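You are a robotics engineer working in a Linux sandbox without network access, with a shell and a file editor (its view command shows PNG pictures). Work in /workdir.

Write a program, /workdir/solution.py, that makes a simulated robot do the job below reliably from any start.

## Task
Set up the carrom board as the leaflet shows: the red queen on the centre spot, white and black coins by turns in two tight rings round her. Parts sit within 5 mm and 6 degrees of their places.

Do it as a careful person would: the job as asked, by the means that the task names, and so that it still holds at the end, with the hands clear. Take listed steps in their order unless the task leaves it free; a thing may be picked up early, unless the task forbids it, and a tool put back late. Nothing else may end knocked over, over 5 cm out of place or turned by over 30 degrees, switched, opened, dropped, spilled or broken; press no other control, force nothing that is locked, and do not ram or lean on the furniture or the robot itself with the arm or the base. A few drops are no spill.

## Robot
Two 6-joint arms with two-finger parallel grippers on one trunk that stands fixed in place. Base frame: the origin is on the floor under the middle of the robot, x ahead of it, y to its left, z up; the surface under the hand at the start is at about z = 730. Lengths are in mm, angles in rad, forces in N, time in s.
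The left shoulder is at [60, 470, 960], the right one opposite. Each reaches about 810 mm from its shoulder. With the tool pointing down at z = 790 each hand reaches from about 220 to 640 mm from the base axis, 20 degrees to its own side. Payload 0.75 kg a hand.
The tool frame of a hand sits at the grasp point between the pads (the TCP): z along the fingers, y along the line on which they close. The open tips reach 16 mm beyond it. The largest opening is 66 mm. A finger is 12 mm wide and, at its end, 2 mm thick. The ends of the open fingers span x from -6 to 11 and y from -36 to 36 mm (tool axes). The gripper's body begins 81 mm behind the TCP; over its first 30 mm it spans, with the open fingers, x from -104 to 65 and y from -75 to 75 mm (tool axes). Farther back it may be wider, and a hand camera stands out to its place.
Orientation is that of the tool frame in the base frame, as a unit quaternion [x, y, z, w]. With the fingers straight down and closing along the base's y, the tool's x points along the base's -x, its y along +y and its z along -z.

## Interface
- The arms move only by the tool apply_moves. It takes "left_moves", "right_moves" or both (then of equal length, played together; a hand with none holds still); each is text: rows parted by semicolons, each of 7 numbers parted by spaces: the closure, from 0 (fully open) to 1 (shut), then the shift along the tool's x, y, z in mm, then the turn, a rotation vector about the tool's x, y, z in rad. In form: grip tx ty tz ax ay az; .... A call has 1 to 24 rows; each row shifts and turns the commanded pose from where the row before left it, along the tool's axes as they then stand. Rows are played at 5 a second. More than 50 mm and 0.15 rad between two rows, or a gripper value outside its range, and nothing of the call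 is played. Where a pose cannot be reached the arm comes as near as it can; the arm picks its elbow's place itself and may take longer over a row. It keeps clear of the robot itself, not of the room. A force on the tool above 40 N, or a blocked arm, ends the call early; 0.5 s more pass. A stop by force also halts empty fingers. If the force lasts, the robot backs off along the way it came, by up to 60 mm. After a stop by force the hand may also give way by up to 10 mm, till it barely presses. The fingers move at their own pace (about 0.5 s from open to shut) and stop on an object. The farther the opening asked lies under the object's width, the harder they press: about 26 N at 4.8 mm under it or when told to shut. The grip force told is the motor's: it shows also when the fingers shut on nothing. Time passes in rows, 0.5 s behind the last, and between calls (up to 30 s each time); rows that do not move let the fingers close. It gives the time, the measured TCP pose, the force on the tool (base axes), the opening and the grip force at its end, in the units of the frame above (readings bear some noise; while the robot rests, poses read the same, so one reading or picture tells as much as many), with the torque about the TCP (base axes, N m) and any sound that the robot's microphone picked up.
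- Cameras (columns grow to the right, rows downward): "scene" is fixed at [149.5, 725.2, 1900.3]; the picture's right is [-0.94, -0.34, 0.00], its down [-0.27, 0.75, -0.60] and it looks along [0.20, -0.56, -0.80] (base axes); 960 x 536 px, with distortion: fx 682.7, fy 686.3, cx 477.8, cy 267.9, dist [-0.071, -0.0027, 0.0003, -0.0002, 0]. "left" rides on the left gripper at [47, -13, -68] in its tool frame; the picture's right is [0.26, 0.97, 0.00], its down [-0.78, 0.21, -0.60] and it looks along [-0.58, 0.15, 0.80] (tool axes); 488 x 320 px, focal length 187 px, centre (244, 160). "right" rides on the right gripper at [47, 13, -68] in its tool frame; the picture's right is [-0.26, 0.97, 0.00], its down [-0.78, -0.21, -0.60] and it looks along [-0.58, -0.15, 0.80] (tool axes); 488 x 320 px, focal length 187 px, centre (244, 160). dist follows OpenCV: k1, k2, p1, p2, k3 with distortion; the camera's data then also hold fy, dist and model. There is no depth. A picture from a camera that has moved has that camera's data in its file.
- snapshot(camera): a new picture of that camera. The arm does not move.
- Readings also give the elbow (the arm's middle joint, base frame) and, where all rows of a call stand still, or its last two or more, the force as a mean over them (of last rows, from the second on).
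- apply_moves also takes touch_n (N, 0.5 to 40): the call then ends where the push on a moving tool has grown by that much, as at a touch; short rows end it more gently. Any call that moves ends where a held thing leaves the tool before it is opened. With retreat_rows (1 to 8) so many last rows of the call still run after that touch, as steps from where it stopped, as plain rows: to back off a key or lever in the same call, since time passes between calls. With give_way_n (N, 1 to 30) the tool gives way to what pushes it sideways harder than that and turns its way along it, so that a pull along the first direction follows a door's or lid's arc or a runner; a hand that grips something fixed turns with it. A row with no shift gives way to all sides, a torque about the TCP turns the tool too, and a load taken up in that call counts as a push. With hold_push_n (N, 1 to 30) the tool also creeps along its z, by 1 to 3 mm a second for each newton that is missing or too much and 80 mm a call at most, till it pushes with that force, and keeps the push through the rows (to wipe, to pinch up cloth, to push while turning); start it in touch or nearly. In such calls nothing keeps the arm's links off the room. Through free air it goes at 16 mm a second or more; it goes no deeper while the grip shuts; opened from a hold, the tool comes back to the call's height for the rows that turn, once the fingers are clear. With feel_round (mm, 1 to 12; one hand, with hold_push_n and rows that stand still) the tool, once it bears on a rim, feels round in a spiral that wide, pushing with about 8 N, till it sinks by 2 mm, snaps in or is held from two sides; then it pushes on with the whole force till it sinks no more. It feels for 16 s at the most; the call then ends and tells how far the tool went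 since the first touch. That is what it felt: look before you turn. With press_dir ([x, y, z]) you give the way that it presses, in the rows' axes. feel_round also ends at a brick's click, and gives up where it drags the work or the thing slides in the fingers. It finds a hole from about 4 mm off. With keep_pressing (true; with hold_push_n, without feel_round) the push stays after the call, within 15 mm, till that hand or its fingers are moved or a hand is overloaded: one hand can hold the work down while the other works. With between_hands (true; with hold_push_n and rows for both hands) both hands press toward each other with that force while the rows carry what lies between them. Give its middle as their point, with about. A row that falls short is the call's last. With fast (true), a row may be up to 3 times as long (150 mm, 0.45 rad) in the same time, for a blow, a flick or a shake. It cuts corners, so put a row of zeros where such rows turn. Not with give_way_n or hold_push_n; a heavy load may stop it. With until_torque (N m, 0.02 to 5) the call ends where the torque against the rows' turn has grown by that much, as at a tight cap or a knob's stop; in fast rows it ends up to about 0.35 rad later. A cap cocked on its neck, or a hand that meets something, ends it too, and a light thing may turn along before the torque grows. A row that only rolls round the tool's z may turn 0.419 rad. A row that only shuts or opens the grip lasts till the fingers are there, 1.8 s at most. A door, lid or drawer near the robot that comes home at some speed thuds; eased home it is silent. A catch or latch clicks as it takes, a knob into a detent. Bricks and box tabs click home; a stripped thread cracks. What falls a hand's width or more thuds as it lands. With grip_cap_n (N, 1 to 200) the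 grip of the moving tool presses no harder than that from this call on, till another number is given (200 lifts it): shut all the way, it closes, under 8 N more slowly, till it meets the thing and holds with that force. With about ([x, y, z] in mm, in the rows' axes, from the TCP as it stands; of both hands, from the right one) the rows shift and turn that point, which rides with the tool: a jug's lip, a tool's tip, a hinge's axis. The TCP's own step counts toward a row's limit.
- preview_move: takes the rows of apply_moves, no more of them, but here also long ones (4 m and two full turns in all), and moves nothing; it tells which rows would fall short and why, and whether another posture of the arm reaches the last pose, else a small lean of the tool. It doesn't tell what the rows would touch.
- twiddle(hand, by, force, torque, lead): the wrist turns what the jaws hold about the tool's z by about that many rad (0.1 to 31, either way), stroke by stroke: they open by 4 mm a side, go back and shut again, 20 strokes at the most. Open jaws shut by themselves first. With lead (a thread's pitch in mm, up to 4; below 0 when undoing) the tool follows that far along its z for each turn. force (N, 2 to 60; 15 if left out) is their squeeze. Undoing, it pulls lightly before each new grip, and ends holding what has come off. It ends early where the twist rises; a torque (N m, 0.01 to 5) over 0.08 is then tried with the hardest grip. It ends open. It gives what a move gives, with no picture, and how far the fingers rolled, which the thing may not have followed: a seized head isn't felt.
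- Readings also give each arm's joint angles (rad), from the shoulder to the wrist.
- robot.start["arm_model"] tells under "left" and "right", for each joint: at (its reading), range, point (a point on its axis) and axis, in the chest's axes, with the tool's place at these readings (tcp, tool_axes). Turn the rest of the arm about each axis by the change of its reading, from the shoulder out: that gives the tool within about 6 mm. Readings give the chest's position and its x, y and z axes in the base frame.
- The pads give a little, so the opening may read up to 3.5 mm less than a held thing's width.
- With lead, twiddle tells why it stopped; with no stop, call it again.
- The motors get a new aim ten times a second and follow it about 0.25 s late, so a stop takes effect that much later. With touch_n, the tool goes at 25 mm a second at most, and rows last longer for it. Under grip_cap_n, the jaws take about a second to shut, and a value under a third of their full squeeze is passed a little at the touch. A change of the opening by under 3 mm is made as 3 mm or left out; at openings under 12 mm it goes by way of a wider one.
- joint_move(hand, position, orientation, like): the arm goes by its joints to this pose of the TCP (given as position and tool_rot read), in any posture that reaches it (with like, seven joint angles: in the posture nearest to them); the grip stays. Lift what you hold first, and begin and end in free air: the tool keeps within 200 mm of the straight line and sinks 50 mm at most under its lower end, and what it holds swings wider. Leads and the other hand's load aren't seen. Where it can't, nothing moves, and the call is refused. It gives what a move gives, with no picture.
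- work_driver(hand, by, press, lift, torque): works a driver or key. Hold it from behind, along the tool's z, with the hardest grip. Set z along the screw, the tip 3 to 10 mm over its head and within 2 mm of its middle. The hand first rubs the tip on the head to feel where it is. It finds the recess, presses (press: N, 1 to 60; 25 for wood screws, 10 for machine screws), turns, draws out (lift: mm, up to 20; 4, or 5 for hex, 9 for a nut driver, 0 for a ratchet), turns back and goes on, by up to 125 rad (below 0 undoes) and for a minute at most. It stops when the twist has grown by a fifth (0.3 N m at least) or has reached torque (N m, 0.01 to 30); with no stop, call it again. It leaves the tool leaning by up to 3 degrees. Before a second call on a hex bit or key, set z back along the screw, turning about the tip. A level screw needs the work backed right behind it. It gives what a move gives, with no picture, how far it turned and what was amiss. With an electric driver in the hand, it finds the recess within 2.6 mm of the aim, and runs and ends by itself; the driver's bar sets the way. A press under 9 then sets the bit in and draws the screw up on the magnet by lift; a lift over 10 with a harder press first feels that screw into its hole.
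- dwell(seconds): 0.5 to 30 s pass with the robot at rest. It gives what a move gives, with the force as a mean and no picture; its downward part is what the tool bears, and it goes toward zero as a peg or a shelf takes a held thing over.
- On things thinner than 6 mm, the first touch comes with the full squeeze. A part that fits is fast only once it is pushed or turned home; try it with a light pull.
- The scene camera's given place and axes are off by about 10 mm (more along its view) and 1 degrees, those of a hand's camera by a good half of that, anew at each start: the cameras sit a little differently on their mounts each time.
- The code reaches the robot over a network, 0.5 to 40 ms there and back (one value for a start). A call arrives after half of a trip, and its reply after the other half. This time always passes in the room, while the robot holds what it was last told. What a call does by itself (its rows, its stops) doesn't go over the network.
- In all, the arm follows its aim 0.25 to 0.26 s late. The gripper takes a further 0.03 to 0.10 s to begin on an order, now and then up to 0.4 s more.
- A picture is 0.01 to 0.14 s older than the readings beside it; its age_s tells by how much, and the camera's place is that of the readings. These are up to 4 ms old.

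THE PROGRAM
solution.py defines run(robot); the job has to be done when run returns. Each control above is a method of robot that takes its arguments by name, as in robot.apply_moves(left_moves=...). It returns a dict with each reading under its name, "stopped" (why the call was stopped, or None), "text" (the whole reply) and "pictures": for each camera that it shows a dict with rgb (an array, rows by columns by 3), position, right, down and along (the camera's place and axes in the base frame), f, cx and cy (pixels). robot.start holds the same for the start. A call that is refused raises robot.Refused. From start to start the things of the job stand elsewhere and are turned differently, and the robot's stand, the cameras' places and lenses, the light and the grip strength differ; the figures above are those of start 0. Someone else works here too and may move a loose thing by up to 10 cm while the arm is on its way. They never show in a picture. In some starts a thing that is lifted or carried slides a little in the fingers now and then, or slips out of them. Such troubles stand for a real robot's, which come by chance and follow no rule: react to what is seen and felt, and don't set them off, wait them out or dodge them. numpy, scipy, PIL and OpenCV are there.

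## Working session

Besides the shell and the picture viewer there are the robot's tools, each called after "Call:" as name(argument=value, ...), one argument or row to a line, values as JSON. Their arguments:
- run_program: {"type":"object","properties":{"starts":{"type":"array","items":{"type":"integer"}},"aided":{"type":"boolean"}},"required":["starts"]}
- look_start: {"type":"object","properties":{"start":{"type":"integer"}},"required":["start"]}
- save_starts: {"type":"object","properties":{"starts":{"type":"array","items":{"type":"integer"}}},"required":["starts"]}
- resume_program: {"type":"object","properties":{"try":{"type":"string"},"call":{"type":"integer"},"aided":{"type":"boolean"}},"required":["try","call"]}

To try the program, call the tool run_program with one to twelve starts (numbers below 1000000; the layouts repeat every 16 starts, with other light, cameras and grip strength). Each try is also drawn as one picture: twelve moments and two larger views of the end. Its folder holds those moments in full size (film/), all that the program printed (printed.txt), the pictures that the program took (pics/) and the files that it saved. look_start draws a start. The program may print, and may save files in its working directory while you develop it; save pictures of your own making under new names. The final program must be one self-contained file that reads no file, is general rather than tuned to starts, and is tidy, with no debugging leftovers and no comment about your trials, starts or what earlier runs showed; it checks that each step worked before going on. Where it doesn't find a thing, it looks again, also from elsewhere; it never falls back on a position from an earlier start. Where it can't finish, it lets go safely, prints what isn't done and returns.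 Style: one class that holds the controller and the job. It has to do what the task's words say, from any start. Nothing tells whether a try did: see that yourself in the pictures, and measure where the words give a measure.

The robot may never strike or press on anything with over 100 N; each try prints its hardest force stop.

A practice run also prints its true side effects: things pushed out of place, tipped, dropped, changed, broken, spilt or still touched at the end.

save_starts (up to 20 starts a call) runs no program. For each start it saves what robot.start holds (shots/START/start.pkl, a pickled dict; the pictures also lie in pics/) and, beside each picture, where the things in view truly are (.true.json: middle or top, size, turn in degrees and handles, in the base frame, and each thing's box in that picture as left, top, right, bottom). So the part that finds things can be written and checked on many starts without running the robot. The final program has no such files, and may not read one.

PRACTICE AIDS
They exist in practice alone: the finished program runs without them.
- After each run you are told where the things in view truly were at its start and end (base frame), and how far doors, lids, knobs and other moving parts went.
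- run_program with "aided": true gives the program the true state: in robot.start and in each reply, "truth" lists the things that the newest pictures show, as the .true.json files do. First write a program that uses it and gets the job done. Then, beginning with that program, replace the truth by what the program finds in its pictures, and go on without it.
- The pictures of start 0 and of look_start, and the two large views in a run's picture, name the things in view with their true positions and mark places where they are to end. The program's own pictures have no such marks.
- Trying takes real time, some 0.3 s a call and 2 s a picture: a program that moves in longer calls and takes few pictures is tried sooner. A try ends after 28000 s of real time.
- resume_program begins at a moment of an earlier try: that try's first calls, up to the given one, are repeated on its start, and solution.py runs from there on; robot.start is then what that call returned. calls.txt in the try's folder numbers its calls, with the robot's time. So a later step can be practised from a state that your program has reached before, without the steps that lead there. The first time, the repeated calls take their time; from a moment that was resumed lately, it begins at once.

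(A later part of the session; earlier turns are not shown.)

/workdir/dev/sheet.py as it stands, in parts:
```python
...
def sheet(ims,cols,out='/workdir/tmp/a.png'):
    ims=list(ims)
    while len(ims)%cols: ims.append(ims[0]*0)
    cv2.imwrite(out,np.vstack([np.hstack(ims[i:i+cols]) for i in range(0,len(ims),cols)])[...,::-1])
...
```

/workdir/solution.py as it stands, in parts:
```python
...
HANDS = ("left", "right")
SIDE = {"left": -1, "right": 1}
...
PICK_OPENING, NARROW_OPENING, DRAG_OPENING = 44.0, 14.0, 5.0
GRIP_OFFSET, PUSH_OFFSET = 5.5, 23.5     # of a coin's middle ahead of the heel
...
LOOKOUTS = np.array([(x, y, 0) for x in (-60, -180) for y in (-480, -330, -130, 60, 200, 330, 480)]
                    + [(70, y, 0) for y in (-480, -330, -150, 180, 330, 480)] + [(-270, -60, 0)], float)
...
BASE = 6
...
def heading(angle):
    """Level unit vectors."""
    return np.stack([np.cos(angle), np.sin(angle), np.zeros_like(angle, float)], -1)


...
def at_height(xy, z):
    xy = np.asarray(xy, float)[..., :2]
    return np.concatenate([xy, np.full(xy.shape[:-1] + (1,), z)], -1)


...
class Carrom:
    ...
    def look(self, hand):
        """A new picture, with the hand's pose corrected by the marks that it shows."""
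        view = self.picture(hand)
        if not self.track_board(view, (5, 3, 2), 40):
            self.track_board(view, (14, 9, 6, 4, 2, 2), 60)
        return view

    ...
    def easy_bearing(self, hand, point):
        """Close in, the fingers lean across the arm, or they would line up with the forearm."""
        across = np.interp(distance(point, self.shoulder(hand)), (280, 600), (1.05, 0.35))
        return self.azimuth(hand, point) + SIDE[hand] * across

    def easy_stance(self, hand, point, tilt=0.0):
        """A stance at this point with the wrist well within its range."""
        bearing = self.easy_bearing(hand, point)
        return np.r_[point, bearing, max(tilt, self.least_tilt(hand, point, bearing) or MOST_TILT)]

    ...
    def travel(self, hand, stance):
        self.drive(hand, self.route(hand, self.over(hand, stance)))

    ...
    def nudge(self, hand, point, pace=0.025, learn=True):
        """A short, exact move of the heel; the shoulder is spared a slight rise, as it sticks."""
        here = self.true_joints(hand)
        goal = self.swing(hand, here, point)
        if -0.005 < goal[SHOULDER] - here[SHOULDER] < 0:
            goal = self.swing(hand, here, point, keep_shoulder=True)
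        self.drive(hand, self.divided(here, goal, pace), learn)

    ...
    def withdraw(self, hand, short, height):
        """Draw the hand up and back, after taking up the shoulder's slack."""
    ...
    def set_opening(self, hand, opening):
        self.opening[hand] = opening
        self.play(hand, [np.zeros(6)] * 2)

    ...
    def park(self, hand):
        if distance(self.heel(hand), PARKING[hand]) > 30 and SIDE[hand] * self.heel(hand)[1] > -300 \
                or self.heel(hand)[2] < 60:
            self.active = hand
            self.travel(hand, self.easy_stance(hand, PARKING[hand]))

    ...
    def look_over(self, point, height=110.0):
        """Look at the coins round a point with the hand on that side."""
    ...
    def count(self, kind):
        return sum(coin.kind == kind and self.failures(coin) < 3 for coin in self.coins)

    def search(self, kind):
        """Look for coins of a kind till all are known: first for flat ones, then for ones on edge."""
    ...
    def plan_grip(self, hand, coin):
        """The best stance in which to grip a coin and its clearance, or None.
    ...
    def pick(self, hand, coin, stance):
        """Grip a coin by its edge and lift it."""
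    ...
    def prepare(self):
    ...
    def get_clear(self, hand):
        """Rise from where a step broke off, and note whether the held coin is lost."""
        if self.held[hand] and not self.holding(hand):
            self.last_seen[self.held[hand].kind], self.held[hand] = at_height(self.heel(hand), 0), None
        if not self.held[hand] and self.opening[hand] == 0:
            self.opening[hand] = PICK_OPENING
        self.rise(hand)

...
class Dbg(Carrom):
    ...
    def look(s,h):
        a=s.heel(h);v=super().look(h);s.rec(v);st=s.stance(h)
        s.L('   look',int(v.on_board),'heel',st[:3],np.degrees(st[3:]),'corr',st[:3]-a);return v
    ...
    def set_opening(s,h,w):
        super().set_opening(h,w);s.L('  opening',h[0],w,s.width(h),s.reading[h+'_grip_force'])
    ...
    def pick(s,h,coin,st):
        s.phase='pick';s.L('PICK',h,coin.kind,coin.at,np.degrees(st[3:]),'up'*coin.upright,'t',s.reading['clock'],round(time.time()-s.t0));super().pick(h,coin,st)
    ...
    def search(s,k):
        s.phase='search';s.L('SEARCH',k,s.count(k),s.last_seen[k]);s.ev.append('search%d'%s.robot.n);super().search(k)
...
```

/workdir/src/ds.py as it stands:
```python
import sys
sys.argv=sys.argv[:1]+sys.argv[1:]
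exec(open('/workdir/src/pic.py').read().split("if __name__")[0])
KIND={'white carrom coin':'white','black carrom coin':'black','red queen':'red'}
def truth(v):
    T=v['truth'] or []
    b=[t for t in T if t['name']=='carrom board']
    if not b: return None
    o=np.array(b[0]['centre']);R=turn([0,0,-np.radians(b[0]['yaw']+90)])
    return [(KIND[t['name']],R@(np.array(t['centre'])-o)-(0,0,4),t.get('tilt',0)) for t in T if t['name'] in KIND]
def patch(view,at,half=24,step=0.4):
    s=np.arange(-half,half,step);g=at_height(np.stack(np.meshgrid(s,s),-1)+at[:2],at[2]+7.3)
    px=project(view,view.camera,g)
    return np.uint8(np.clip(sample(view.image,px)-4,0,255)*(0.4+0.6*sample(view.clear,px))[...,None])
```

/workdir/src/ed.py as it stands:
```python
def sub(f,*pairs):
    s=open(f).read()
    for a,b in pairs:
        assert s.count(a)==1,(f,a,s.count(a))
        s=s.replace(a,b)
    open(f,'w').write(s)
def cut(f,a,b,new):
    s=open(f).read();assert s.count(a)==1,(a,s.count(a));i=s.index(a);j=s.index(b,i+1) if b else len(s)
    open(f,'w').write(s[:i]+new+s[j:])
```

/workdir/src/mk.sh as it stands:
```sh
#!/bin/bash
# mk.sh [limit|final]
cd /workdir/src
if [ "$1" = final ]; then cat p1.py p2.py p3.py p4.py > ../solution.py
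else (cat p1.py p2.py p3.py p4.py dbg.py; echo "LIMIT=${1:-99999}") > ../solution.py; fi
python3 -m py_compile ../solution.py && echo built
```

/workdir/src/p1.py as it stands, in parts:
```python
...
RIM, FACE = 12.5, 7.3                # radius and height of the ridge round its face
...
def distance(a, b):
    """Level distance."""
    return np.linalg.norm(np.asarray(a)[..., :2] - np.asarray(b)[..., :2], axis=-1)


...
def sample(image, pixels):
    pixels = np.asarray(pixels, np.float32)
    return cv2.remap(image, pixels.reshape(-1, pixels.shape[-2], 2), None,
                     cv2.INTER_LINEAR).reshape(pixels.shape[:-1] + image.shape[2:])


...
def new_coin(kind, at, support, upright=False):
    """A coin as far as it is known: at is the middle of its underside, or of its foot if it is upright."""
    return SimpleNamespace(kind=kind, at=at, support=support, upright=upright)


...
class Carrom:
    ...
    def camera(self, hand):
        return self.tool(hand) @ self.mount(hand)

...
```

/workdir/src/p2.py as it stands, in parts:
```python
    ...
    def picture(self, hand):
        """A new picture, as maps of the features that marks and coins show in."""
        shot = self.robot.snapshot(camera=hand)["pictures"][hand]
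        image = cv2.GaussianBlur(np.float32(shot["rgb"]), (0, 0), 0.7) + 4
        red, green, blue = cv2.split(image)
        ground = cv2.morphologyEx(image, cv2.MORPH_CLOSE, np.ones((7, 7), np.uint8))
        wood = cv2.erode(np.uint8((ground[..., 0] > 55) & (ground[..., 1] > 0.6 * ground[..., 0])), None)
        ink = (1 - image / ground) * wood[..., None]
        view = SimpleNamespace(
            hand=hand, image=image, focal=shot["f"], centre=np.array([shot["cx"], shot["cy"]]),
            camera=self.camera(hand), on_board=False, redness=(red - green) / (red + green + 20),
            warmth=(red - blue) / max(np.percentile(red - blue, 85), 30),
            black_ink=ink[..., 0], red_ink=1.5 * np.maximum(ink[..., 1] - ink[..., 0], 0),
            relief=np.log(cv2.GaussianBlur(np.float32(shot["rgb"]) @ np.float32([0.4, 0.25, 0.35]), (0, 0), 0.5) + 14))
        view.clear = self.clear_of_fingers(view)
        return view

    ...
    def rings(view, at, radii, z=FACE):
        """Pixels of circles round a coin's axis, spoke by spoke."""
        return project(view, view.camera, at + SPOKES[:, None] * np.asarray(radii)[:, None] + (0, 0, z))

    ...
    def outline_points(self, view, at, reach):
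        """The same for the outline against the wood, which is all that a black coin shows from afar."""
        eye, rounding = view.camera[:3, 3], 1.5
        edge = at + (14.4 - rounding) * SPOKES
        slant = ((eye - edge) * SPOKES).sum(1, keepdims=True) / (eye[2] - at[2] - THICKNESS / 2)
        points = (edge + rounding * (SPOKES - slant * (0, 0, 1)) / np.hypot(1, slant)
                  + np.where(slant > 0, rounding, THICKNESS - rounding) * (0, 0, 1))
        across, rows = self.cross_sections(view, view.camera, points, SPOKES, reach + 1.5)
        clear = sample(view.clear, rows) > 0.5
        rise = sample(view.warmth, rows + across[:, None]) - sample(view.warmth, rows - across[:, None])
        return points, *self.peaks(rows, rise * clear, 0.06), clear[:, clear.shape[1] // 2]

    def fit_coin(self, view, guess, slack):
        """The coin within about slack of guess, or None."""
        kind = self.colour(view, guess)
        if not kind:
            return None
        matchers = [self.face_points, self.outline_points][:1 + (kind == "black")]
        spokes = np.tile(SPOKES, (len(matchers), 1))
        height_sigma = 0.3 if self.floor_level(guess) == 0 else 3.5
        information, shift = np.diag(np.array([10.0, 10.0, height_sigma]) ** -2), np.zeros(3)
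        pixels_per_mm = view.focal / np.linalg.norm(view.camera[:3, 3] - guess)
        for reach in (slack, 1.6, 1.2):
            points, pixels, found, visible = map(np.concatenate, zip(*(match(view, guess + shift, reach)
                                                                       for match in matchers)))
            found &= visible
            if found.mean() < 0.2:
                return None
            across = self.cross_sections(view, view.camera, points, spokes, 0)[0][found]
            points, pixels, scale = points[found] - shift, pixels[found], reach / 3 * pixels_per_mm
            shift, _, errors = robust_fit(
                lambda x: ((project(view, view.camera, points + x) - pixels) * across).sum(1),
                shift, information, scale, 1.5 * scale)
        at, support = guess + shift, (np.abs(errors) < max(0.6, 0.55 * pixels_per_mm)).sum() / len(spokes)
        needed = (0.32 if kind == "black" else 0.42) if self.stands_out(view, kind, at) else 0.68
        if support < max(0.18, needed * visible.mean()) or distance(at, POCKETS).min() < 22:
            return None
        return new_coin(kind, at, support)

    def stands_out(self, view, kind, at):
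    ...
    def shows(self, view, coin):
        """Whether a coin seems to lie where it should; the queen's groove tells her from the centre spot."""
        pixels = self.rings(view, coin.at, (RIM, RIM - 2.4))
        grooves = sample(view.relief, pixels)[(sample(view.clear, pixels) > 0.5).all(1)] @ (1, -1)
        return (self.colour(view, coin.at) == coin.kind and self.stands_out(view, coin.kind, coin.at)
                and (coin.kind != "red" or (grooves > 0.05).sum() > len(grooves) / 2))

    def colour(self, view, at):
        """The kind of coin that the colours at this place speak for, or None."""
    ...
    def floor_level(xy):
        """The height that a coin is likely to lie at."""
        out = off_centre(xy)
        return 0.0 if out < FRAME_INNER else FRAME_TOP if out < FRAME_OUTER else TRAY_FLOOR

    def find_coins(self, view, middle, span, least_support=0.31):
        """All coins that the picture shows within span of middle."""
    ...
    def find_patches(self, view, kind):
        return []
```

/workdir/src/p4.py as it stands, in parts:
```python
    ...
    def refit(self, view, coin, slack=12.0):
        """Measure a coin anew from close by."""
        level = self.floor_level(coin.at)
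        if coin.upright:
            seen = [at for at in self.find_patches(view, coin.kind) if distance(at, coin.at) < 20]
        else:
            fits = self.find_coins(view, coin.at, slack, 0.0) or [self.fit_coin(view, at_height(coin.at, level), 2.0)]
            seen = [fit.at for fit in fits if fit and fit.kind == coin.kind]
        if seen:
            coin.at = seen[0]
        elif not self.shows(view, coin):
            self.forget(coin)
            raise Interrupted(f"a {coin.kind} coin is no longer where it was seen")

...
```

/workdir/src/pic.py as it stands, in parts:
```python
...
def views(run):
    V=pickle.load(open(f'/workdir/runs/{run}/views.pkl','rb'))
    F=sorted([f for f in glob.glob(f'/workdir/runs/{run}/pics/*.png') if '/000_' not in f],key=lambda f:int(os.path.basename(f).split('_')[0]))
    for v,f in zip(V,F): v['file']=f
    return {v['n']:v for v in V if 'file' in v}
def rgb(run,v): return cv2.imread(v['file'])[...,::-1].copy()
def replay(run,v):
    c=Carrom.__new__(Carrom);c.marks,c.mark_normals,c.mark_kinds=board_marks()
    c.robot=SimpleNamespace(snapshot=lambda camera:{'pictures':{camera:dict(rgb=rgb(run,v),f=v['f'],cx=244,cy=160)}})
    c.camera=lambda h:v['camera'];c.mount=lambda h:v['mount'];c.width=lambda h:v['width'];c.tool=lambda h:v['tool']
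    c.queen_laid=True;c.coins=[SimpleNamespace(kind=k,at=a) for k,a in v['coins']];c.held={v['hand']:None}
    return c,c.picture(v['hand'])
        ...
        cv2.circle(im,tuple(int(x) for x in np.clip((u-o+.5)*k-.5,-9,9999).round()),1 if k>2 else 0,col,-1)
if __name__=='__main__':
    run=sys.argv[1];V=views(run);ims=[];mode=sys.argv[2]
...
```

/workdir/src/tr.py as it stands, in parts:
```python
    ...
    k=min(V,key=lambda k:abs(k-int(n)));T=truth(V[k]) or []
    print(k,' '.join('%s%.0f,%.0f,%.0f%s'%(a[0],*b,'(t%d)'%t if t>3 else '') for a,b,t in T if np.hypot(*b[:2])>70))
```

View /workdir/tmp/a.png

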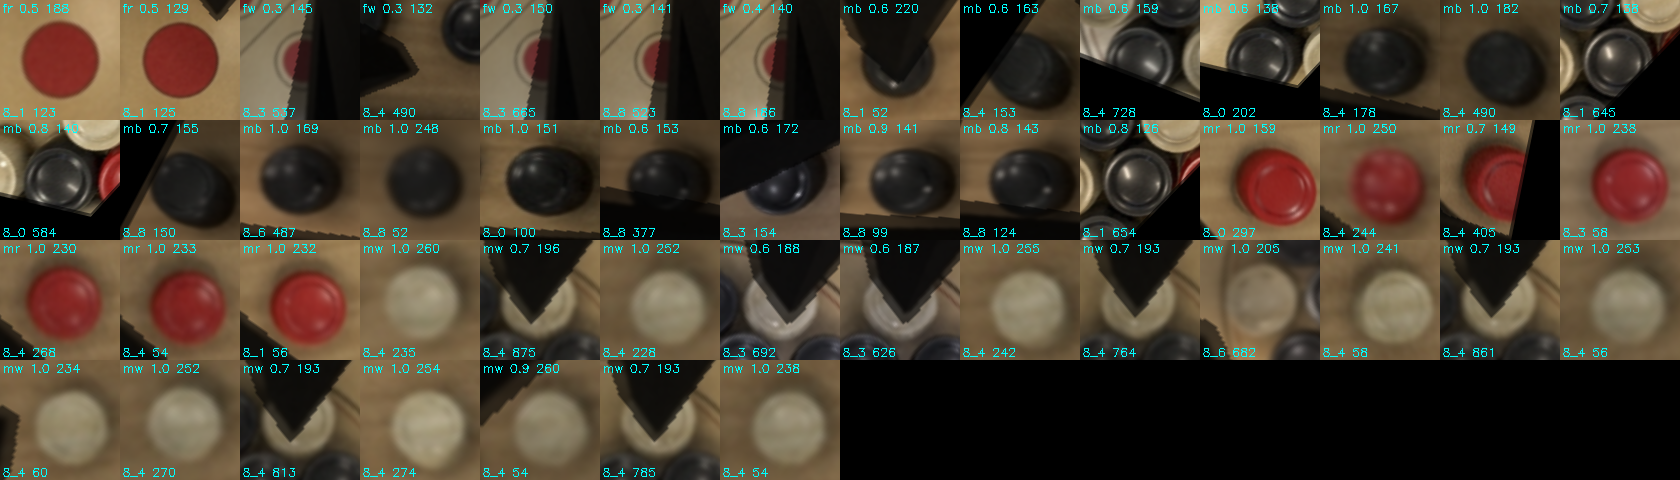

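```bash
cd /workdir/src; cat > x_drop.py <<'EOF'

class Exp(Dbg):
    def set_up(s):
        s.prepare()
        for k in ('black','white','red'):
            if s.count(k)<s.stock[k]: s.search(k)
        rng=np.random.default_rng(int(abs(s.state[BASE,3])*1000))
        spots=[]
        for hand,kind in (('left','white'),('right','black')):
            sg=-SIDE[hand]
            C=[c for c in s.coins if c.kind==kind]
            near=sorted(C,key=lambda c:abs(c.at[1]))[:5];near.sort(key=lambda c:c.at[0])
            far=sorted(C,key=lambda c:-abs(c.at[1]))[:4]
            P=[(-140,sg*rng.uniform(210,218)),(-70,sg*rng.uniform(251,258)),(0,sg*rng.uniform(208,216)),(near[1].at[0],near[1].at[1]-sg*rng.uniform(22,34)),tuple(far[0].at[:2]+19*heading(rng.uniform(0,7))[:2]),(-170,sg*rng.uniform(250,256))]
            todo=list(near)+[c for c in s.coins if c.kind=='red']*(hand=='left')+[far[1]]
            order=[1,0,2,3,4,5]
            for p,c in zip(P,[todo[i] for i in order]):
                try:
                    s.pick(hand,c,s.plan_grip(hand,c)[0])
                    st=s.easy_stance(hand,np.array([*p,26.0]));st[:3]-=GRIP_OFFSET*heading(st[3])
                    s.travel(hand,st);s.look(hand);s.nudge(hand,st[:3]);s.set_opening(hand,PICK_OPENING);s.held[hand]=None
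                    s.withdraw(hand,0,30);spots.append(np.array([*p,0.0]))
                except Interrupted as e: print(e);s.get_clear(hand)
        print('dropped at call',s.robot.n)
        s.phase='data'
        for p in spots:
            s.look_over(p,110.0);s.look_over(p,60.0)
            hand=s.active;b=s.easy_bearing(hand,p)
            s.travel(hand,s.easy_stance(hand,at_height(p-45*heading(b),45.0)));s.look(hand)
            s.opening[hand]=PICK_OPENING
            s.travel(hand,s.easy_stance(hand,at_height(p-16*heading(b),40.0)));s.look(hand)
        for p in LOOKOUTS[np.argsort(LOOKOUTS[:,1])]: s.look_over(p)
        for h in HANDS: s.park(h)
Dbg=Exp
EOF
./mk.sh 1100; cat x_drop.py >> ../solution.py; python3 -m py_compile ../solution.py
```

```text
built
```

Call:
run_program(
  starts=[4,5,7,10],
  aided=true,
)

```text
start 4: the program ran to its end; ended at 383 s after 350 calls; force stops 0; side effects: none; picture: runs/019_start4/film.png
truly, at the start (base frame, mm): carrom board middle [538.0, -97.0, 744.0], turned -90.0 degrees; red queen middle [530.0, 299.0, 740.0], turned -5.0 degrees; white carrom coin middle [324.0, 254.0, 740.0], turned -5.0 degrees; white carrom coin middle [374.0, 254.0, 740.0], turned -5.0 degrees; white carrom coin middle [427.0, 248.0, 740.0], turned -5.0 degrees; white carrom coin middle [474.0, 246.0, 740.0], turned -5.0 degrees; white carrom coin middle [527.0, 238.0, 740.0], turned -5.0 degrees; white carrom coin middle [330.0, 315.0, 740.0], turned -5.0 degrees; white carrom coin middle [382.0, 311.0, 740.0], turned -5.0 degrees; white carrom coin middle [430.0, 305.0, 740.0], turned -5.0 degrees; white carrom coin middle [481.0, 303.0, 740.0], turned -5.0 degrees; black carrom coin middle [341.0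, -538.0, 740.0], turned 9.0 degrees; black carrom coin middle [395.0, -528.0, 740.0], turned 9.0 degrees; black carrom coin middle [444.0, -520.0, 740.0], turned 9.0 degrees; black carrom coin middle [491.0, -510.0, 740.0], turned 9.0 degrees; black carrom coin middle [540.0, -504.0, 740.0], turned 9.0 degrees
truly, at the end (base frame, mm): carrom board middle [538.0, -97.0, 744.0], turned -90.0 degrees; red queen middle [371.0, 169.0, 734.0], turned 15.0 degrees; white carrom coin middle [466.0, 174.0, 734.0], turned 0.0 degrees; white carrom coin middle [398.0, 114.0, 756.0], turned -1.0 degrees; white carrom coin middle [539.0, 114.0, 756.0], turned 7.0 degrees; white carrom coin middle [377.0, 227.0, 740.0], turned -24.0 degrees; white carrom coin middle [457.0, 241.0, 740.0], turned -4.0 degrees; white carrom coin middle [331.0, 315.0, 740.0], turned -5.0 degrees; white carrom coin middle [382.0, 310.0, 740.0], turned -5.0 degrees; white carrom coin middle [430.0, 305.0, 740.0], turned -5.0 degrees; white carrom coin middle [482.0, 303.0, 740.0], turned -5.0 degrees; black carrom coin middle [355.0, -543.0, 740.0], turned 7.0 degrees; black carrom coin middle [409.0, -533.0, 740.0], turned 8.0 degrees; black carrom coin middle [459.0, -526.0, 740.0], turned 8.0 degrees; black carrom coin middle [506.0, -517.0, 740.0], turned 8.0 degrees; black carrom coin middle [357.0, -500.0, 740.0], turned -41.0 degrees
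a white coin is no longer where it was seen
a black coin is no longer where it was seen
dropped at call 225
calls 350 real 220 err - - - - - - - - - - - - - - - - - - - | search49 search52 search58

start 5: the program ran to its end; ended at 411 s after 364 calls; force stops 0; side effects: none; picture: runs/019_start5/film.png
truly, at the start (base frame, mm): carrom board middle [540.0, -89.0, 744.0], turned -89.0 degrees; red queen middle [559.0, 295.0, 740.0], turned -5.0 degrees; white carrom coin middle [353.0, 250.0, 740.0], turned -5.0 degrees; white carrom coin middle [403.0, 249.0, 740.0], turned -5.0 degrees; white carrom coin middle [456.0, 244.0, 740.0], turned -5.0 degrees; white carrom coin middle [503.0, 242.0, 740.0], turned -5.0 degrees; white carrom coin middle [556.0, 234.0, 740.0], turned -5.0 degrees; white carrom coin middle [359.0, 311.0, 740.0], turned -5.0 degrees; white carrom coin middle [411.0, 306.0, 740.0], turned -5.0 degrees; white carrom coin middle [459.0, 301.0, 740.0], turned -5.0 degrees; white carrom coin middle [510.0, 299.0, 740.0], turned -5.0 degrees; black carrom coin middle [324.0, -482.0, 740.0], turned -2.0 degrees; black carrom coin middle [379.0, -482.0, 740.0], turned -2.0 degrees; black carrom coin middle [429.0, -483.0, 740.0], turned -2.0 degrees; black carrom coin middle [477.0, -482.0, 740.0], turned -2.0 degrees; black carrom coin middle [526.0, -485.0, 740.0], turned -2.0 degrees
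truly, at the end (base frame, mm): carrom board middle [540.0, -89.0, 744.0], turned -89.0 degrees; red queen middle [366.0, 191.0, 742.0], turned 34.0 degrees; white carrom coin middle [461.0, 185.0, 743.0], turned 1.0 degrees; white carrom coin middle [398.0, 92.0, 748.0], turned 5.0 degrees; white carrom coin middle [544.0, 122.0, 756.0], turned 2.0 degrees; white carrom coin middle [405.0, 227.0, 740.0], turned -23.0 degrees; white carrom coin middle [404.0, 335.0, 740.0], turned -127.0 degrees; white carrom coin middle [361.0, 311.0, 740.0], turned -5.0 degrees; white carrom coin middle [414.0, 305.0, 740.0], turned -5.0 degrees; white carrom coin middle [512.0, 300.0, 740.0], turned -5.0 degrees; black carrom coin middle [474.0, -346.0, 745.0], turned 0.0 degrees; black carrom coin middle [383.0, -483.0, 740.0], turned -1.0 degrees; black carrom coin middle [372.0, -340.0, 762.0], turned 27.0 degrees; black carrom coin middle [481.0, -482.0, 740.0], turned -1.0 degrees; black carrom coin middle [531.0, -486.0, 740.0], turned -2.0 degrees; black carrom coin middle [400.0, -278.0, 748.0], turned -3.0 degrees
dropped at call 223
calls 364 real 229 err - - - - - - - - - - - - - - - - - - - | search49 search54

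start 7: the program ran to its end; ended at 366 s after 340 calls; force stops 0; side effects: none; picture: runs/019_start7/film.png
truly, at the start (base frame, mm): carrom board middle [538.0, -97.0, 744.0], turned -90.0 degrees; red queen middle [544.0, 307.0, 740.0], turned 2.0 degrees; white carrom coin middle [346.0, 236.0, 740.0], turned 2.0 degrees; white carrom coin middle [396.0, 242.0, 740.0], turned 2.0 degrees; white carrom coin middle [449.0, 243.0, 740.0], turned 2.0 degrees; white carrom coin middle [496.0, 247.0, 740.0], turned 2.0 degrees; white carrom coin middle [550.0, 247.0, 740.0], turned 2.0 degrees; white carrom coin middle [344.0, 297.0, 740.0], turned 2.0 degrees; white carrom coin middle [396.0, 299.0, 740.0], turned 2.0 degrees; white carrom coin middle [444.0, 300.0, 740.0], turned 2.0 degrees; white carrom coin middle [495.0, 305.0, 740.0], turned 2.0 degrees; black carrom coin middle [351.0, -490.0, 740.0], turned -1.0 degrees; black carrom coin middle [405.0, -488.0, 740.0], turned -1.0 degrees; black carrom coin middle [456.0, -489.0, 740.0], turned -1.0 degrees; black carrom coin middle [504.0, -487.0, 740.0], turned -1.0 degrees; black carrom coin middle [553.0, -490.0, 740.0], turned -1.0 degrees
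truly, at the end (base frame, mm): carrom board middle [538.0, -97.0, 744.0], turned -90.0 degrees; red queen middle [368.0, 169.0, 734.0], turned 34.0 degrees; white carrom coin middle [466.0, 175.0, 734.0], turned -11.0 degrees; white carrom coin middle [397.0, 105.0, 748.0], turned -21.0 degrees; white carrom coin middle [541.0, 114.0, 756.0], turned 5.0 degrees; white carrom coin middle [444.0, 258.0, 740.0], turned -15.0 degrees; white carrom coin middle [505.0, 254.0, 740.0], turned 29.0 degrees; white carrom coin middle [343.0, 296.0, 740.0], turned 2.0 degrees; white carrom coin middle [395.0, 298.0, 740.0], turned 2.0 degrees; white carrom coin middle [443.0, 298.0, 740.0], turned 2.0 degrees; white carrom coin middle [494.0, 303.0, 740.0], turned 2.0 degrees; black carrom coin middle [359.0, -493.0, 740.0], turned -2.0 degrees; black carrom coin middle [413.0, -492.0, 740.0], turned -1.0 degrees; black carrom coin middle [370.0, -361.0, 745.0], turned -3.0 degrees; black carrom coin middle [412.0, -407.0, 740.0], turned 33.0 degrees; black carrom coin middle [560.0, -495.0, 740.0], turned -1.0 degrees
a white coin is no longer where it was seen
dropped at call 207
calls 340 real 207 err - - - - - - - - - - - - - - - - - - - | search49 search54

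start 10: the program ran to its end; ended at 394 s after 362 calls; force stops 0; side effects: none; picture: runs/019_start10/film.png
truly, at the start (base frame, mm): carrom board middle [538.0, -97.0, 744.0], turned -90.0 degrees; red queen middle [545.0, 291.0, 740.0], turned 1.0 degrees; white carrom coin middle [344.0, 225.0, 740.0], turned 1.0 degrees; white carrom coin middle [395.0, 230.0, 740.0], turned 1.0 degrees; white carrom coin middle [447.0, 230.0, 740.0], turned 1.0 degrees; white carrom coin middle [495.0, 232.0, 740.0], turned 1.0 degrees; white carrom coin middle [548.0, 230.0, 740.0], turned 1.0 degrees; white carrom coin middle [345.0, 287.0, 740.0], turned 1.0 degrees; white carrom coin middle [396.0, 287.0, 740.0], turned 1.0 degrees; white carrom coin middle [445.0, 287.0, 740.0], turned 1.0 degrees; white carrom coin middle [496.0, 290.0, 740.0], turned 1.0 degrees; black carrom coin middle [329.0, -533.0, 740.0], turned 7.0 degrees; black carrom coin middle [383.0, -524.0, 740.0], turned 7.0 degrees; black carrom coin middle [433.0, -518.0, 740.0], turned 7.0 degrees; black carrom coin middle [480.0, -510.0, 740.0], turned 7.0 degrees; black carrom coin middle [530.0, -506.0, 740.0], turned 7.0 degrees
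truly, at the end (base frame, mm): carrom board middle [538.0, -97.0, 744.0], turned -90.0 degrees; red queen middle [367.0, 172.0, 743.0], turned 23.0 degrees; white carrom coin middle [465.0, 198.0, 744.0], turned 6.0 degrees; white carrom coin middle [396.0, 105.0, 759.0], turned 0.0 degrees; white carrom coin middle [539.0, 114.0, 756.0], turned 6.0 degrees; white carrom coin middle [396.0, 183.0, 748.0], turned -21.0 degrees; white carrom coin middle [508.0, 274.0, 745.0], turned 23.0 degrees; white carrom coin middle [348.0, 288.0, 740.0], turned 1.0 degrees; white carrom coin middle [400.0, 288.0, 740.0], turned 1.0 degrees; white carrom coin middle [448.0, 288.0, 740.0], turned 1.0 degrees; white carrom coin middle [490.0, 291.0, 740.0], turned -10.0 degrees; black carrom coin middle [330.0, -533.0, 740.0], turned 7.0 degrees; black carrom coin middle [365.0, -371.0, 734.0], turned -38.0 degrees; black carrom coin middle [433.0, -518.0, 740.0], turned 7.0 degrees; black carrom coin middle [480.0, -509.0, 740.0], turned 7.0 degrees; black carrom coin middle [319.0, -615.0, 734.0], turned 153.0 degrees
dropped at call 221
calls 362 real 223 err - - - - - - - - - - - - - - - - - - - | search49 search52
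```

```bash
cd /workdir/src; cat > t16.py <<'EOF'
exec(open('ds.py').read())
def alltruth(V):
    ks=[k for k in V if V[k]['phase']=='data'];T=[]
    for k in ks:
        for a,b,t in truth(V[k]) or []:
            if not any(np.linalg.norm(b-x[1])<5 for x in T): T.append((a,b,t))
    return ks,T
if __name__=='__main__':
  ims=[]
  for run in ('019_start4','019_start5','019_start7','019_start10'):
    V=views(run);ks,T=alltruth(V)
    print(run,len(T),' '.join('%s%.0f,%.0f,%.0f%s'%(a[0],*b,'(t%d)'%t if t>3 else '') for a,b,t in T))
    n=len(ks)-21;ks=ks[:n]
    for k in ks[2::4]:
        im=rgb(run,V[k])[10:210,140:350].copy();cv2.putText(im,'%s %d'%(run[9:],k),(5,192),0,0.5,(0,255,255),1);ims.append(im)
  sheet(ims,9)
EOF
python3 t16.py
```

```text
019_start4 15 r-167,266,-14(t180) w-72,271,-14(t180) w-140,211,8(t39) w1,211,8(t39) w-161,324,-8 w-81,338,-8 w-207,412,-8 w-156,407,-8 w-108,402,-8 w-56,400,-8 b-183,-446,-8 b-129,-436,-8 b-79,-429,-8 b-32,-420,-8 b-181,-403,-8(t180)
019_start5 15 r-169,283,-6(t143) w-74,275,-5(t137) w-139,183,0(t180) w8,211,8(t40) w-129,318,-8 w-129,426,-8(t180) w-172,403,-8 w-119,396,-8 w-72,391,-8 w-21,389,-8 b-70,-256,-3(t90) b-164,-391,-8 b-172,-248,14 b-66,-392,-8 b-16,-397,-8
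019_start7 15 r-170,266,-14(t180) w-72,272,-14(t180) w-141,202,0 w3,211,8(t38) w-94,355,-8 w-33,351,-8(t180) w-195,393,-8 w-143,395,-8 w-95,395,-8 w-44,400,-8 b-179,-396,-8 b-125,-395,-8 b-168,-264,-3(t90) b-126,-310,-8 b22,-398,-8
019_start10 15 r-171,269,-5(t131) w-73,295,-4(t161) w-142,202,11(t90) w1,211,8(t41) w-142,280,0 w-30,371,-3(t20) w-190,385,-8 w-138,385,-8 w-90,385,-8 w-48,388,-8 b-208,-436,-8 b-173,-274,-14(t180) b-105,-421,-8 b-58,-412,-8 b-219,-518,-14
```

View /workdir/tmp/a.png

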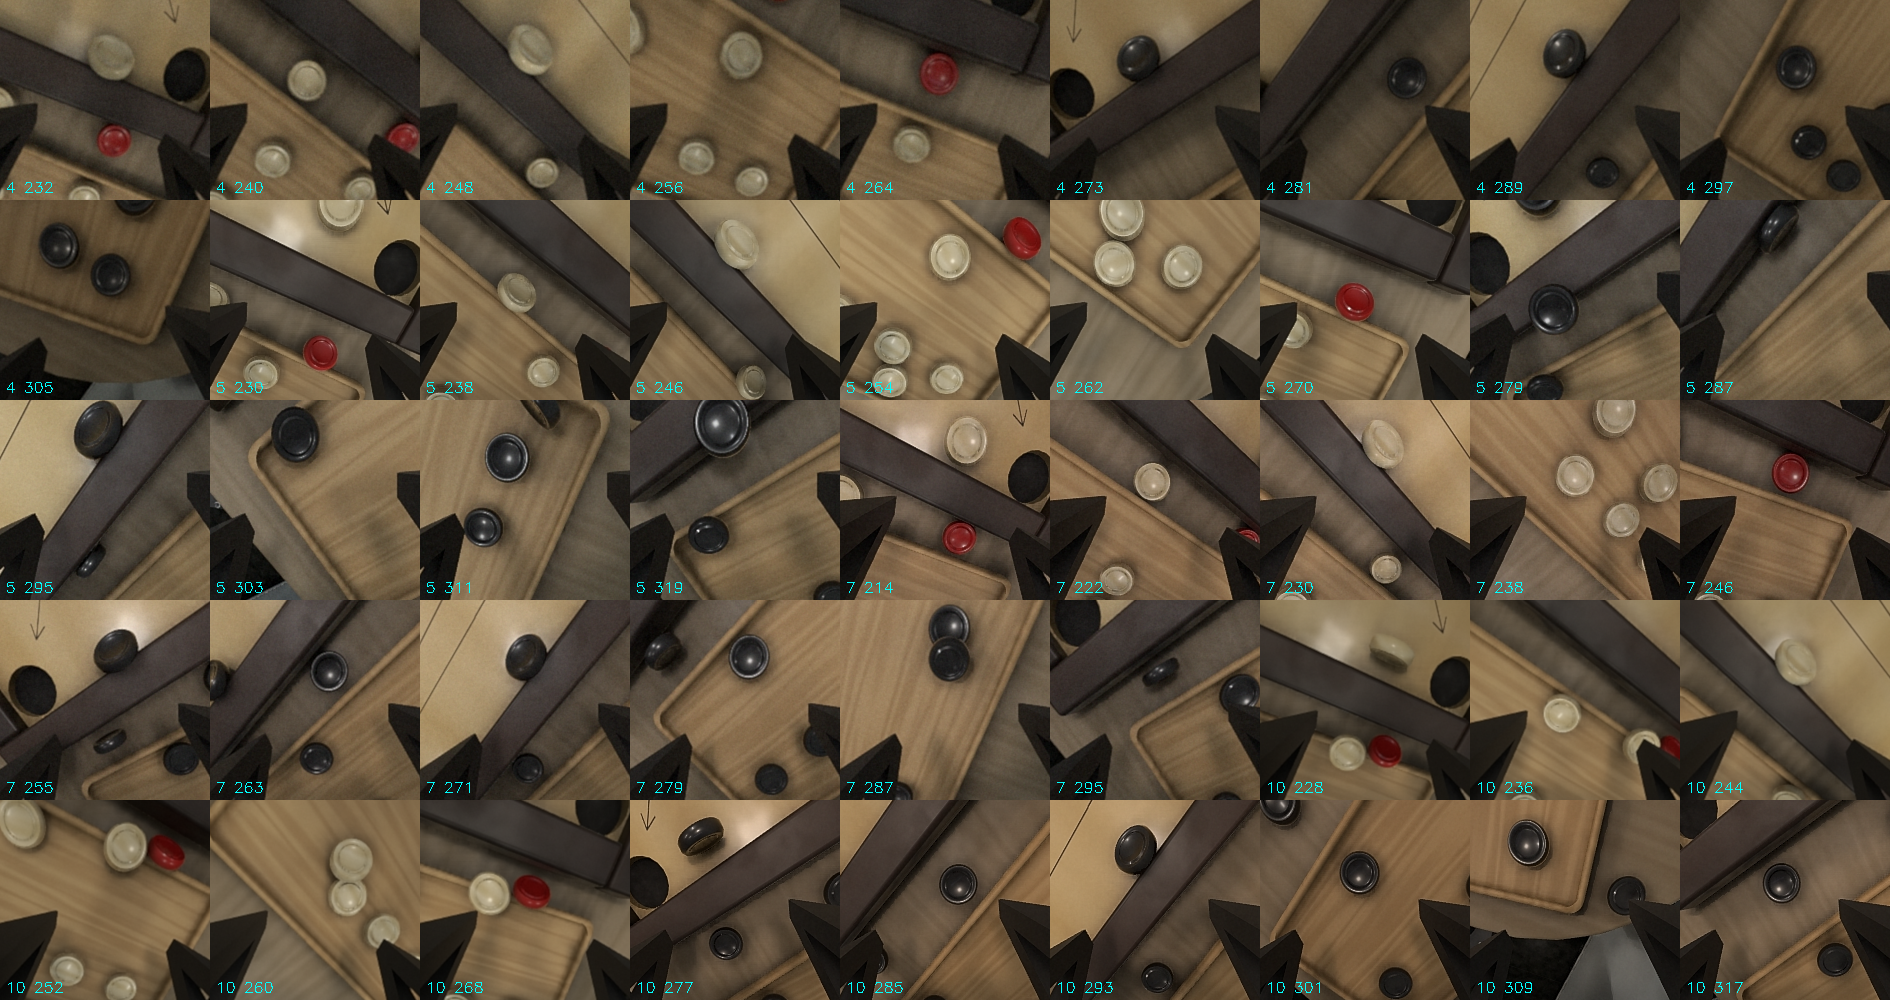

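View /workdir/tmp/a.png

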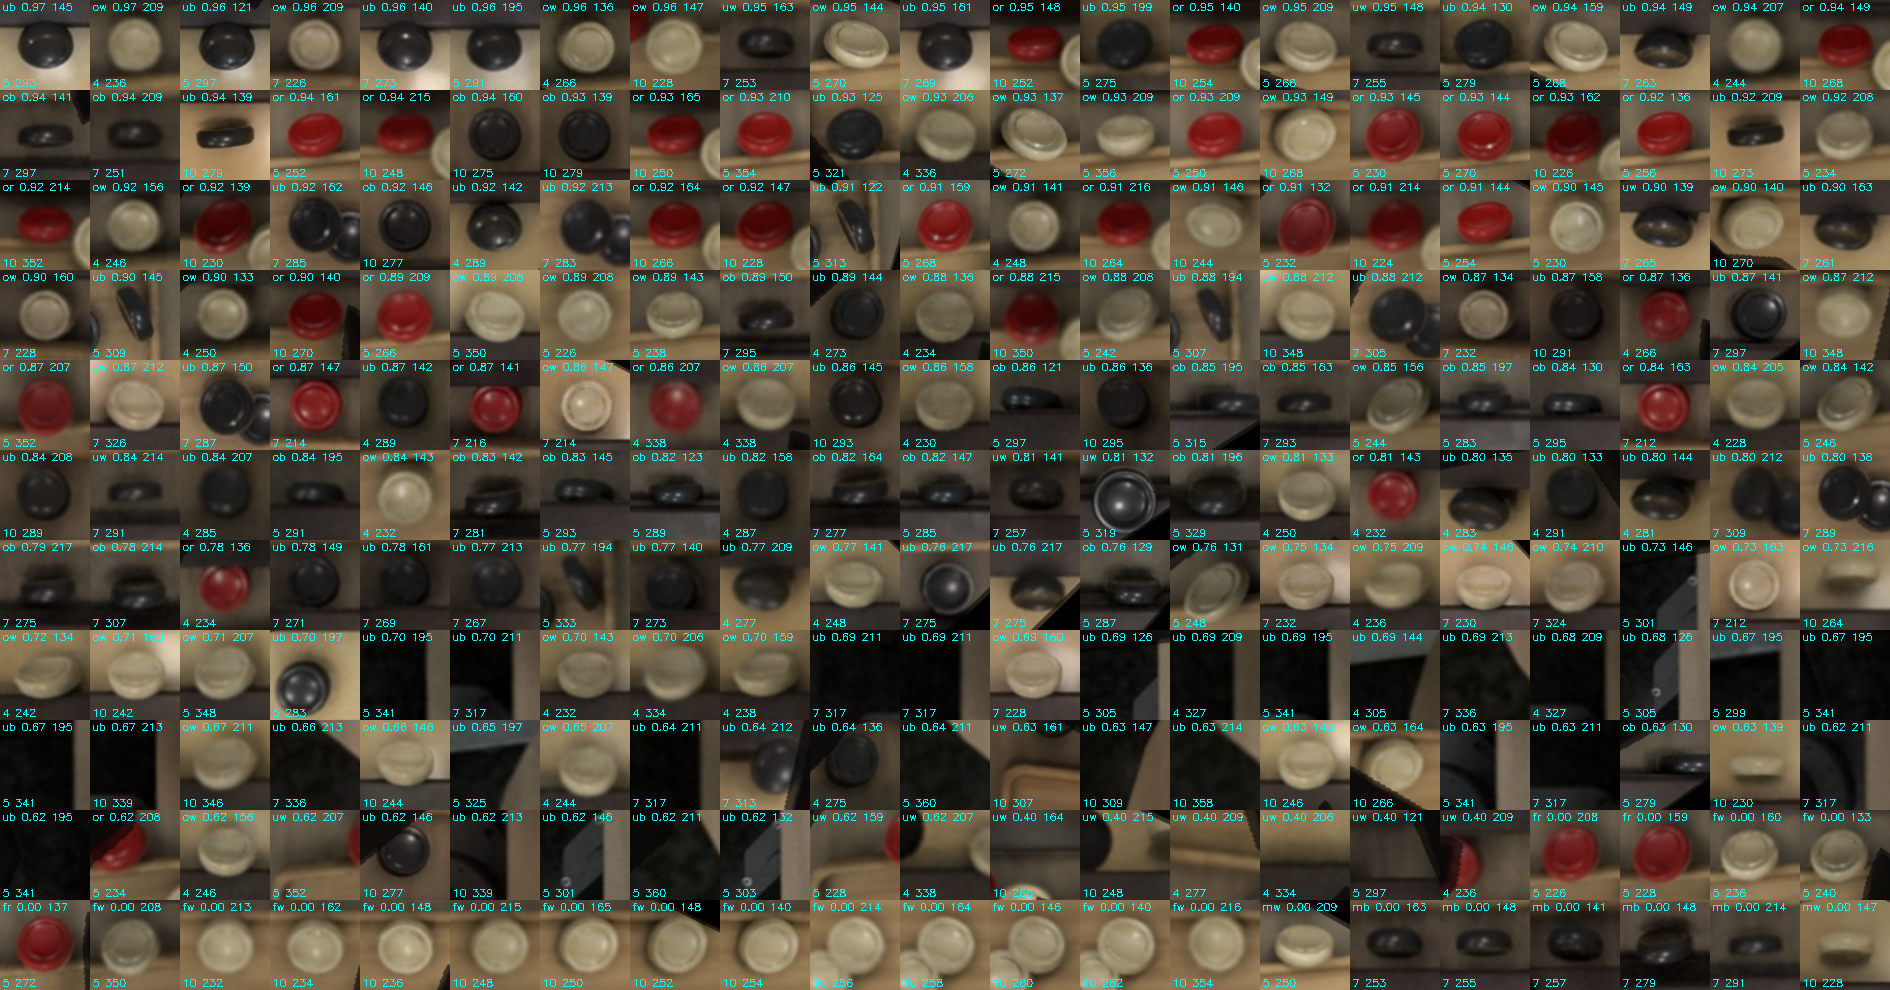

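```bash
cd /workdir/src; cat > t18.py <<'EOF'
exec(open('t16.py').read().split("if __name__")[0])
import multiprocessing as mp
def one(a):
    run,k,v,T=a
    c,view=replay(run,v);out=[];nadir=at_height(view.camera[:3,3],0)
    for a,b,t in T:
        if distance(b,nadir)<100 and sample(view.clear,c.rings(view,b,[15])).mean()>0.95 and (v['on'] or abs(b[1])>300):
            at=b+(0,0,4-FACE);radii=(1.5,3,4.5) if 15<t<165 else (5,7.5,10,12)
            def colours(radii, z):
                pixels = c.rings(view, at, radii, z)
                return sample(view.image, pixels)[sample(view.clear, pixels) > 0.5]
            inside = colours(radii, FACE)
            reds, greens, blues = colours((22, 30, 45, 70, 100), 0).T
            wood = (reds > 50) & (reds < 1.7 * greens) & (reds > 1.25 * blues)
            r,g,bl=np.median(inside,0)
            out.append((a,c.colour(view,at,radii),run[9:],k,r/np.median(reds[wood]),(r-bl)/np.median((reds-blues)[wood]),bl/r,np.percentile(blues[wood]/reds[wood],30),r))
    return out
J=[]
for run in ('019_start4','019_start5','019_start7','019_start10'):
    V=views(run);ks,T=alltruth(V);J+=[(run,k,V[k],T) for k in ks]
with mp.Pool(2) as p: R=sum(p.map(one,J,4),[])
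for kind in('white','black','red'):
    X=np.array([r[4:] for r in R if r[0]==kind]);print(kind,len(X));print(np.percentile(X,[0,2,50,98,100],0))
for r in R:
    if r[0]!=r[1]: print(*r[:4],np.array(r[4:]))
EOF
python3 t18.py 2>&1 | tail -50
```

```text
white 159
[[  0.78   0.58   0.68   0.56  92.43]
 [  0.88   0.63   0.69   0.57 113.37]
 [  1.2    0.76   0.74   0.59 158.54]
 [  1.44   1.22   0.78   0.65 191.04]
 [  1.51   1.35   0.79   0.66 197.38]]
black 73
[[ 0.27 -0.09  0.81  0.51 27.05]
 [ 0.28 -0.05  0.84  0.52 28.3 ]
 [ 0.34  0.05  0.94  0.58 38.42]
 [ 0.57  0.15  1.04  0.63 52.7 ]
 [ 0.65  0.17  1.04  0.64 56.27]]
red 8
[[  0.54   1.25   0.14   0.59  61.76]
 [  0.56   1.28   0.14   0.59  63.39]
 [  1.12   2.5    0.33   0.6  111.14]
 [  1.34   2.78   0.37   0.66 130.33]
 [  1.35   2.78   0.37   0.66 132.26]]
```

```bash
cd /workdir/src; cp p2.py old/p2_c.py; cat > e5.py <<'EOF'
from ed import *
sub('p2.py',
('''        view = SimpleNamespace(
''','''        warmth = np.minimum(red - blue, 2.2 * (green - blue).clip(0) + 8)
        view = SimpleNamespace(
'''),
('warmth=(red - blue) / max(np.percentile(red - blue, 85), 30),','warmth=warmth / max(np.percentile(warmth, 85), 30),'),
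('which is all that a black coin shows from afar','which is all that a dark coin shows from afar'),
('''        matchers = [self.face_points, self.outline_points][:1 + (kind == "black")]
''','''        on_spot = kind == "red" and distance(guess, (0, 0)) < 35
        outlined = kind != "white" and not on_spot
        matchers = [self.face_points, self.outline_points][:1 + outlined]
'''),
('(0.32 if kind == "black" else 0.42)','(0.32 if outlined else 0.42)'),
('''        return new_coin(kind, at, support)
''','''        coin = new_coin(kind, at, support)
        return None if on_spot and distance(at, (0, 0)) < 12 and not self.shows(view, coin) else coin
'''),
('np.log(cv2.medianBlur(sample(view.image, pixels), 5))','np.log(cv2.medianBlur(sample(view.image, pixels), 5) + 20)'),
('EDGE ** 2','0.03 ** 2'),('score > LEAST','score > 0.6'),
)
EOF
python3 e5.py; R="018_start0 018_start1 018_start3 018_start4 018_start6 018_start8"; python3 t7.py $R 016_start2 016_start9; python3 - <<'EOF'
from ed import *
sub('p4.py',('''        level = self.floor_level(coin.at)
        if coin.tilted:
            seen = [at for at in self.find_patches(view, coin.kind) if distance(at, coin.at) < 20]
        else:
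            fits = self.find_coins(view, coin.at, slack, 0.0) or [self.fit_coin(view, at_height(coin.at, level), 2.0)]
            seen = [fit.at for fit in fits if fit and fit.kind == coin.kind]
        if seen:
            coin.at = seen[0]
''','''        if coin.tilted:
            fits = [fit for fit in self.find_tilted(view, coin.kind) if distance(fit.at, coin.at) < slack]
        else:
            fits = self.find_coins(view, coin.at, slack, 0.0) + [self.fit_coin(view, coin.at, 2.0)]
        fits = [fit for fit in fits if fit and fit.kind == coin.kind]
        if fits:
            coin.at = max(fits, key=lambda fit: fit.support).at
'''))
EOF
python3 t13.py $R
```

```text
800 [(('black', 'false'), 1), (('black', 'miss'), 30), (('black', 'ok'), 969), (('black', 'unk'), 663), (('red', 'miss'), 2), (('red', 'ok'), 237), (('white', 'false'), 5), (('white', 'miss'), 23), (('white', 'ok'), 1770)]
white 1353 [-0.13  0.51  0.04] [0.55 0.42 0.07] [0.75 1.31 1.64 2.26]
black 718 [-0.13  0.31 -0.06] [0.53 0.45 0.09] [0.64 1.21 1.59 1.91]
red 189 [-0.22  0.53  0.03] [0.54 0.43 0.1 ] [0.86 1.18 1.59 1.68]
[(('aside', 'red', True), 6), (('aside', 'white', True), 54), (('drag', 'black', True), 2), (('drag', 'white', True), 1), (('lay', 'black', True), 206), (('lay', 'red', True), 23), (('lay', 'white', True), 203), (('pick', 'black', False), 1), (('pick', 'black', True), 191), (('pick', 'red', False), 2), (('pick', 'red', True), 44), (('pick', 'white', True), 342)]
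pick white 172 [0.25 0.37 0.1 ] [0.59 0.51 0.08] [0.73 1.37 2.25 2.92]
pick red 19 [ 0.08  0.32 -0.28] [0.36 0.44 0.1 ] [0.52 1.04 1.1  1.11]
lay white 198 [-0.01  0.69  0.18] [0.54 0.46 0.05] [0.92 1.47 1.64 1.7 ]
lay black 126 [-0.    0.44 -0.01] [0.43 0.48 0.13] [0.66 1.14 1.44 1.48]
lay red 23 [0.26 0.73 0.16] [0.53 0.39 0.05] [0.93 1.3  1.51 1.54]
drag white 1 [ 0.26  0.62 -0.01] [0. 0. 0.] [0.68 0.68 0.68 0.68]
```

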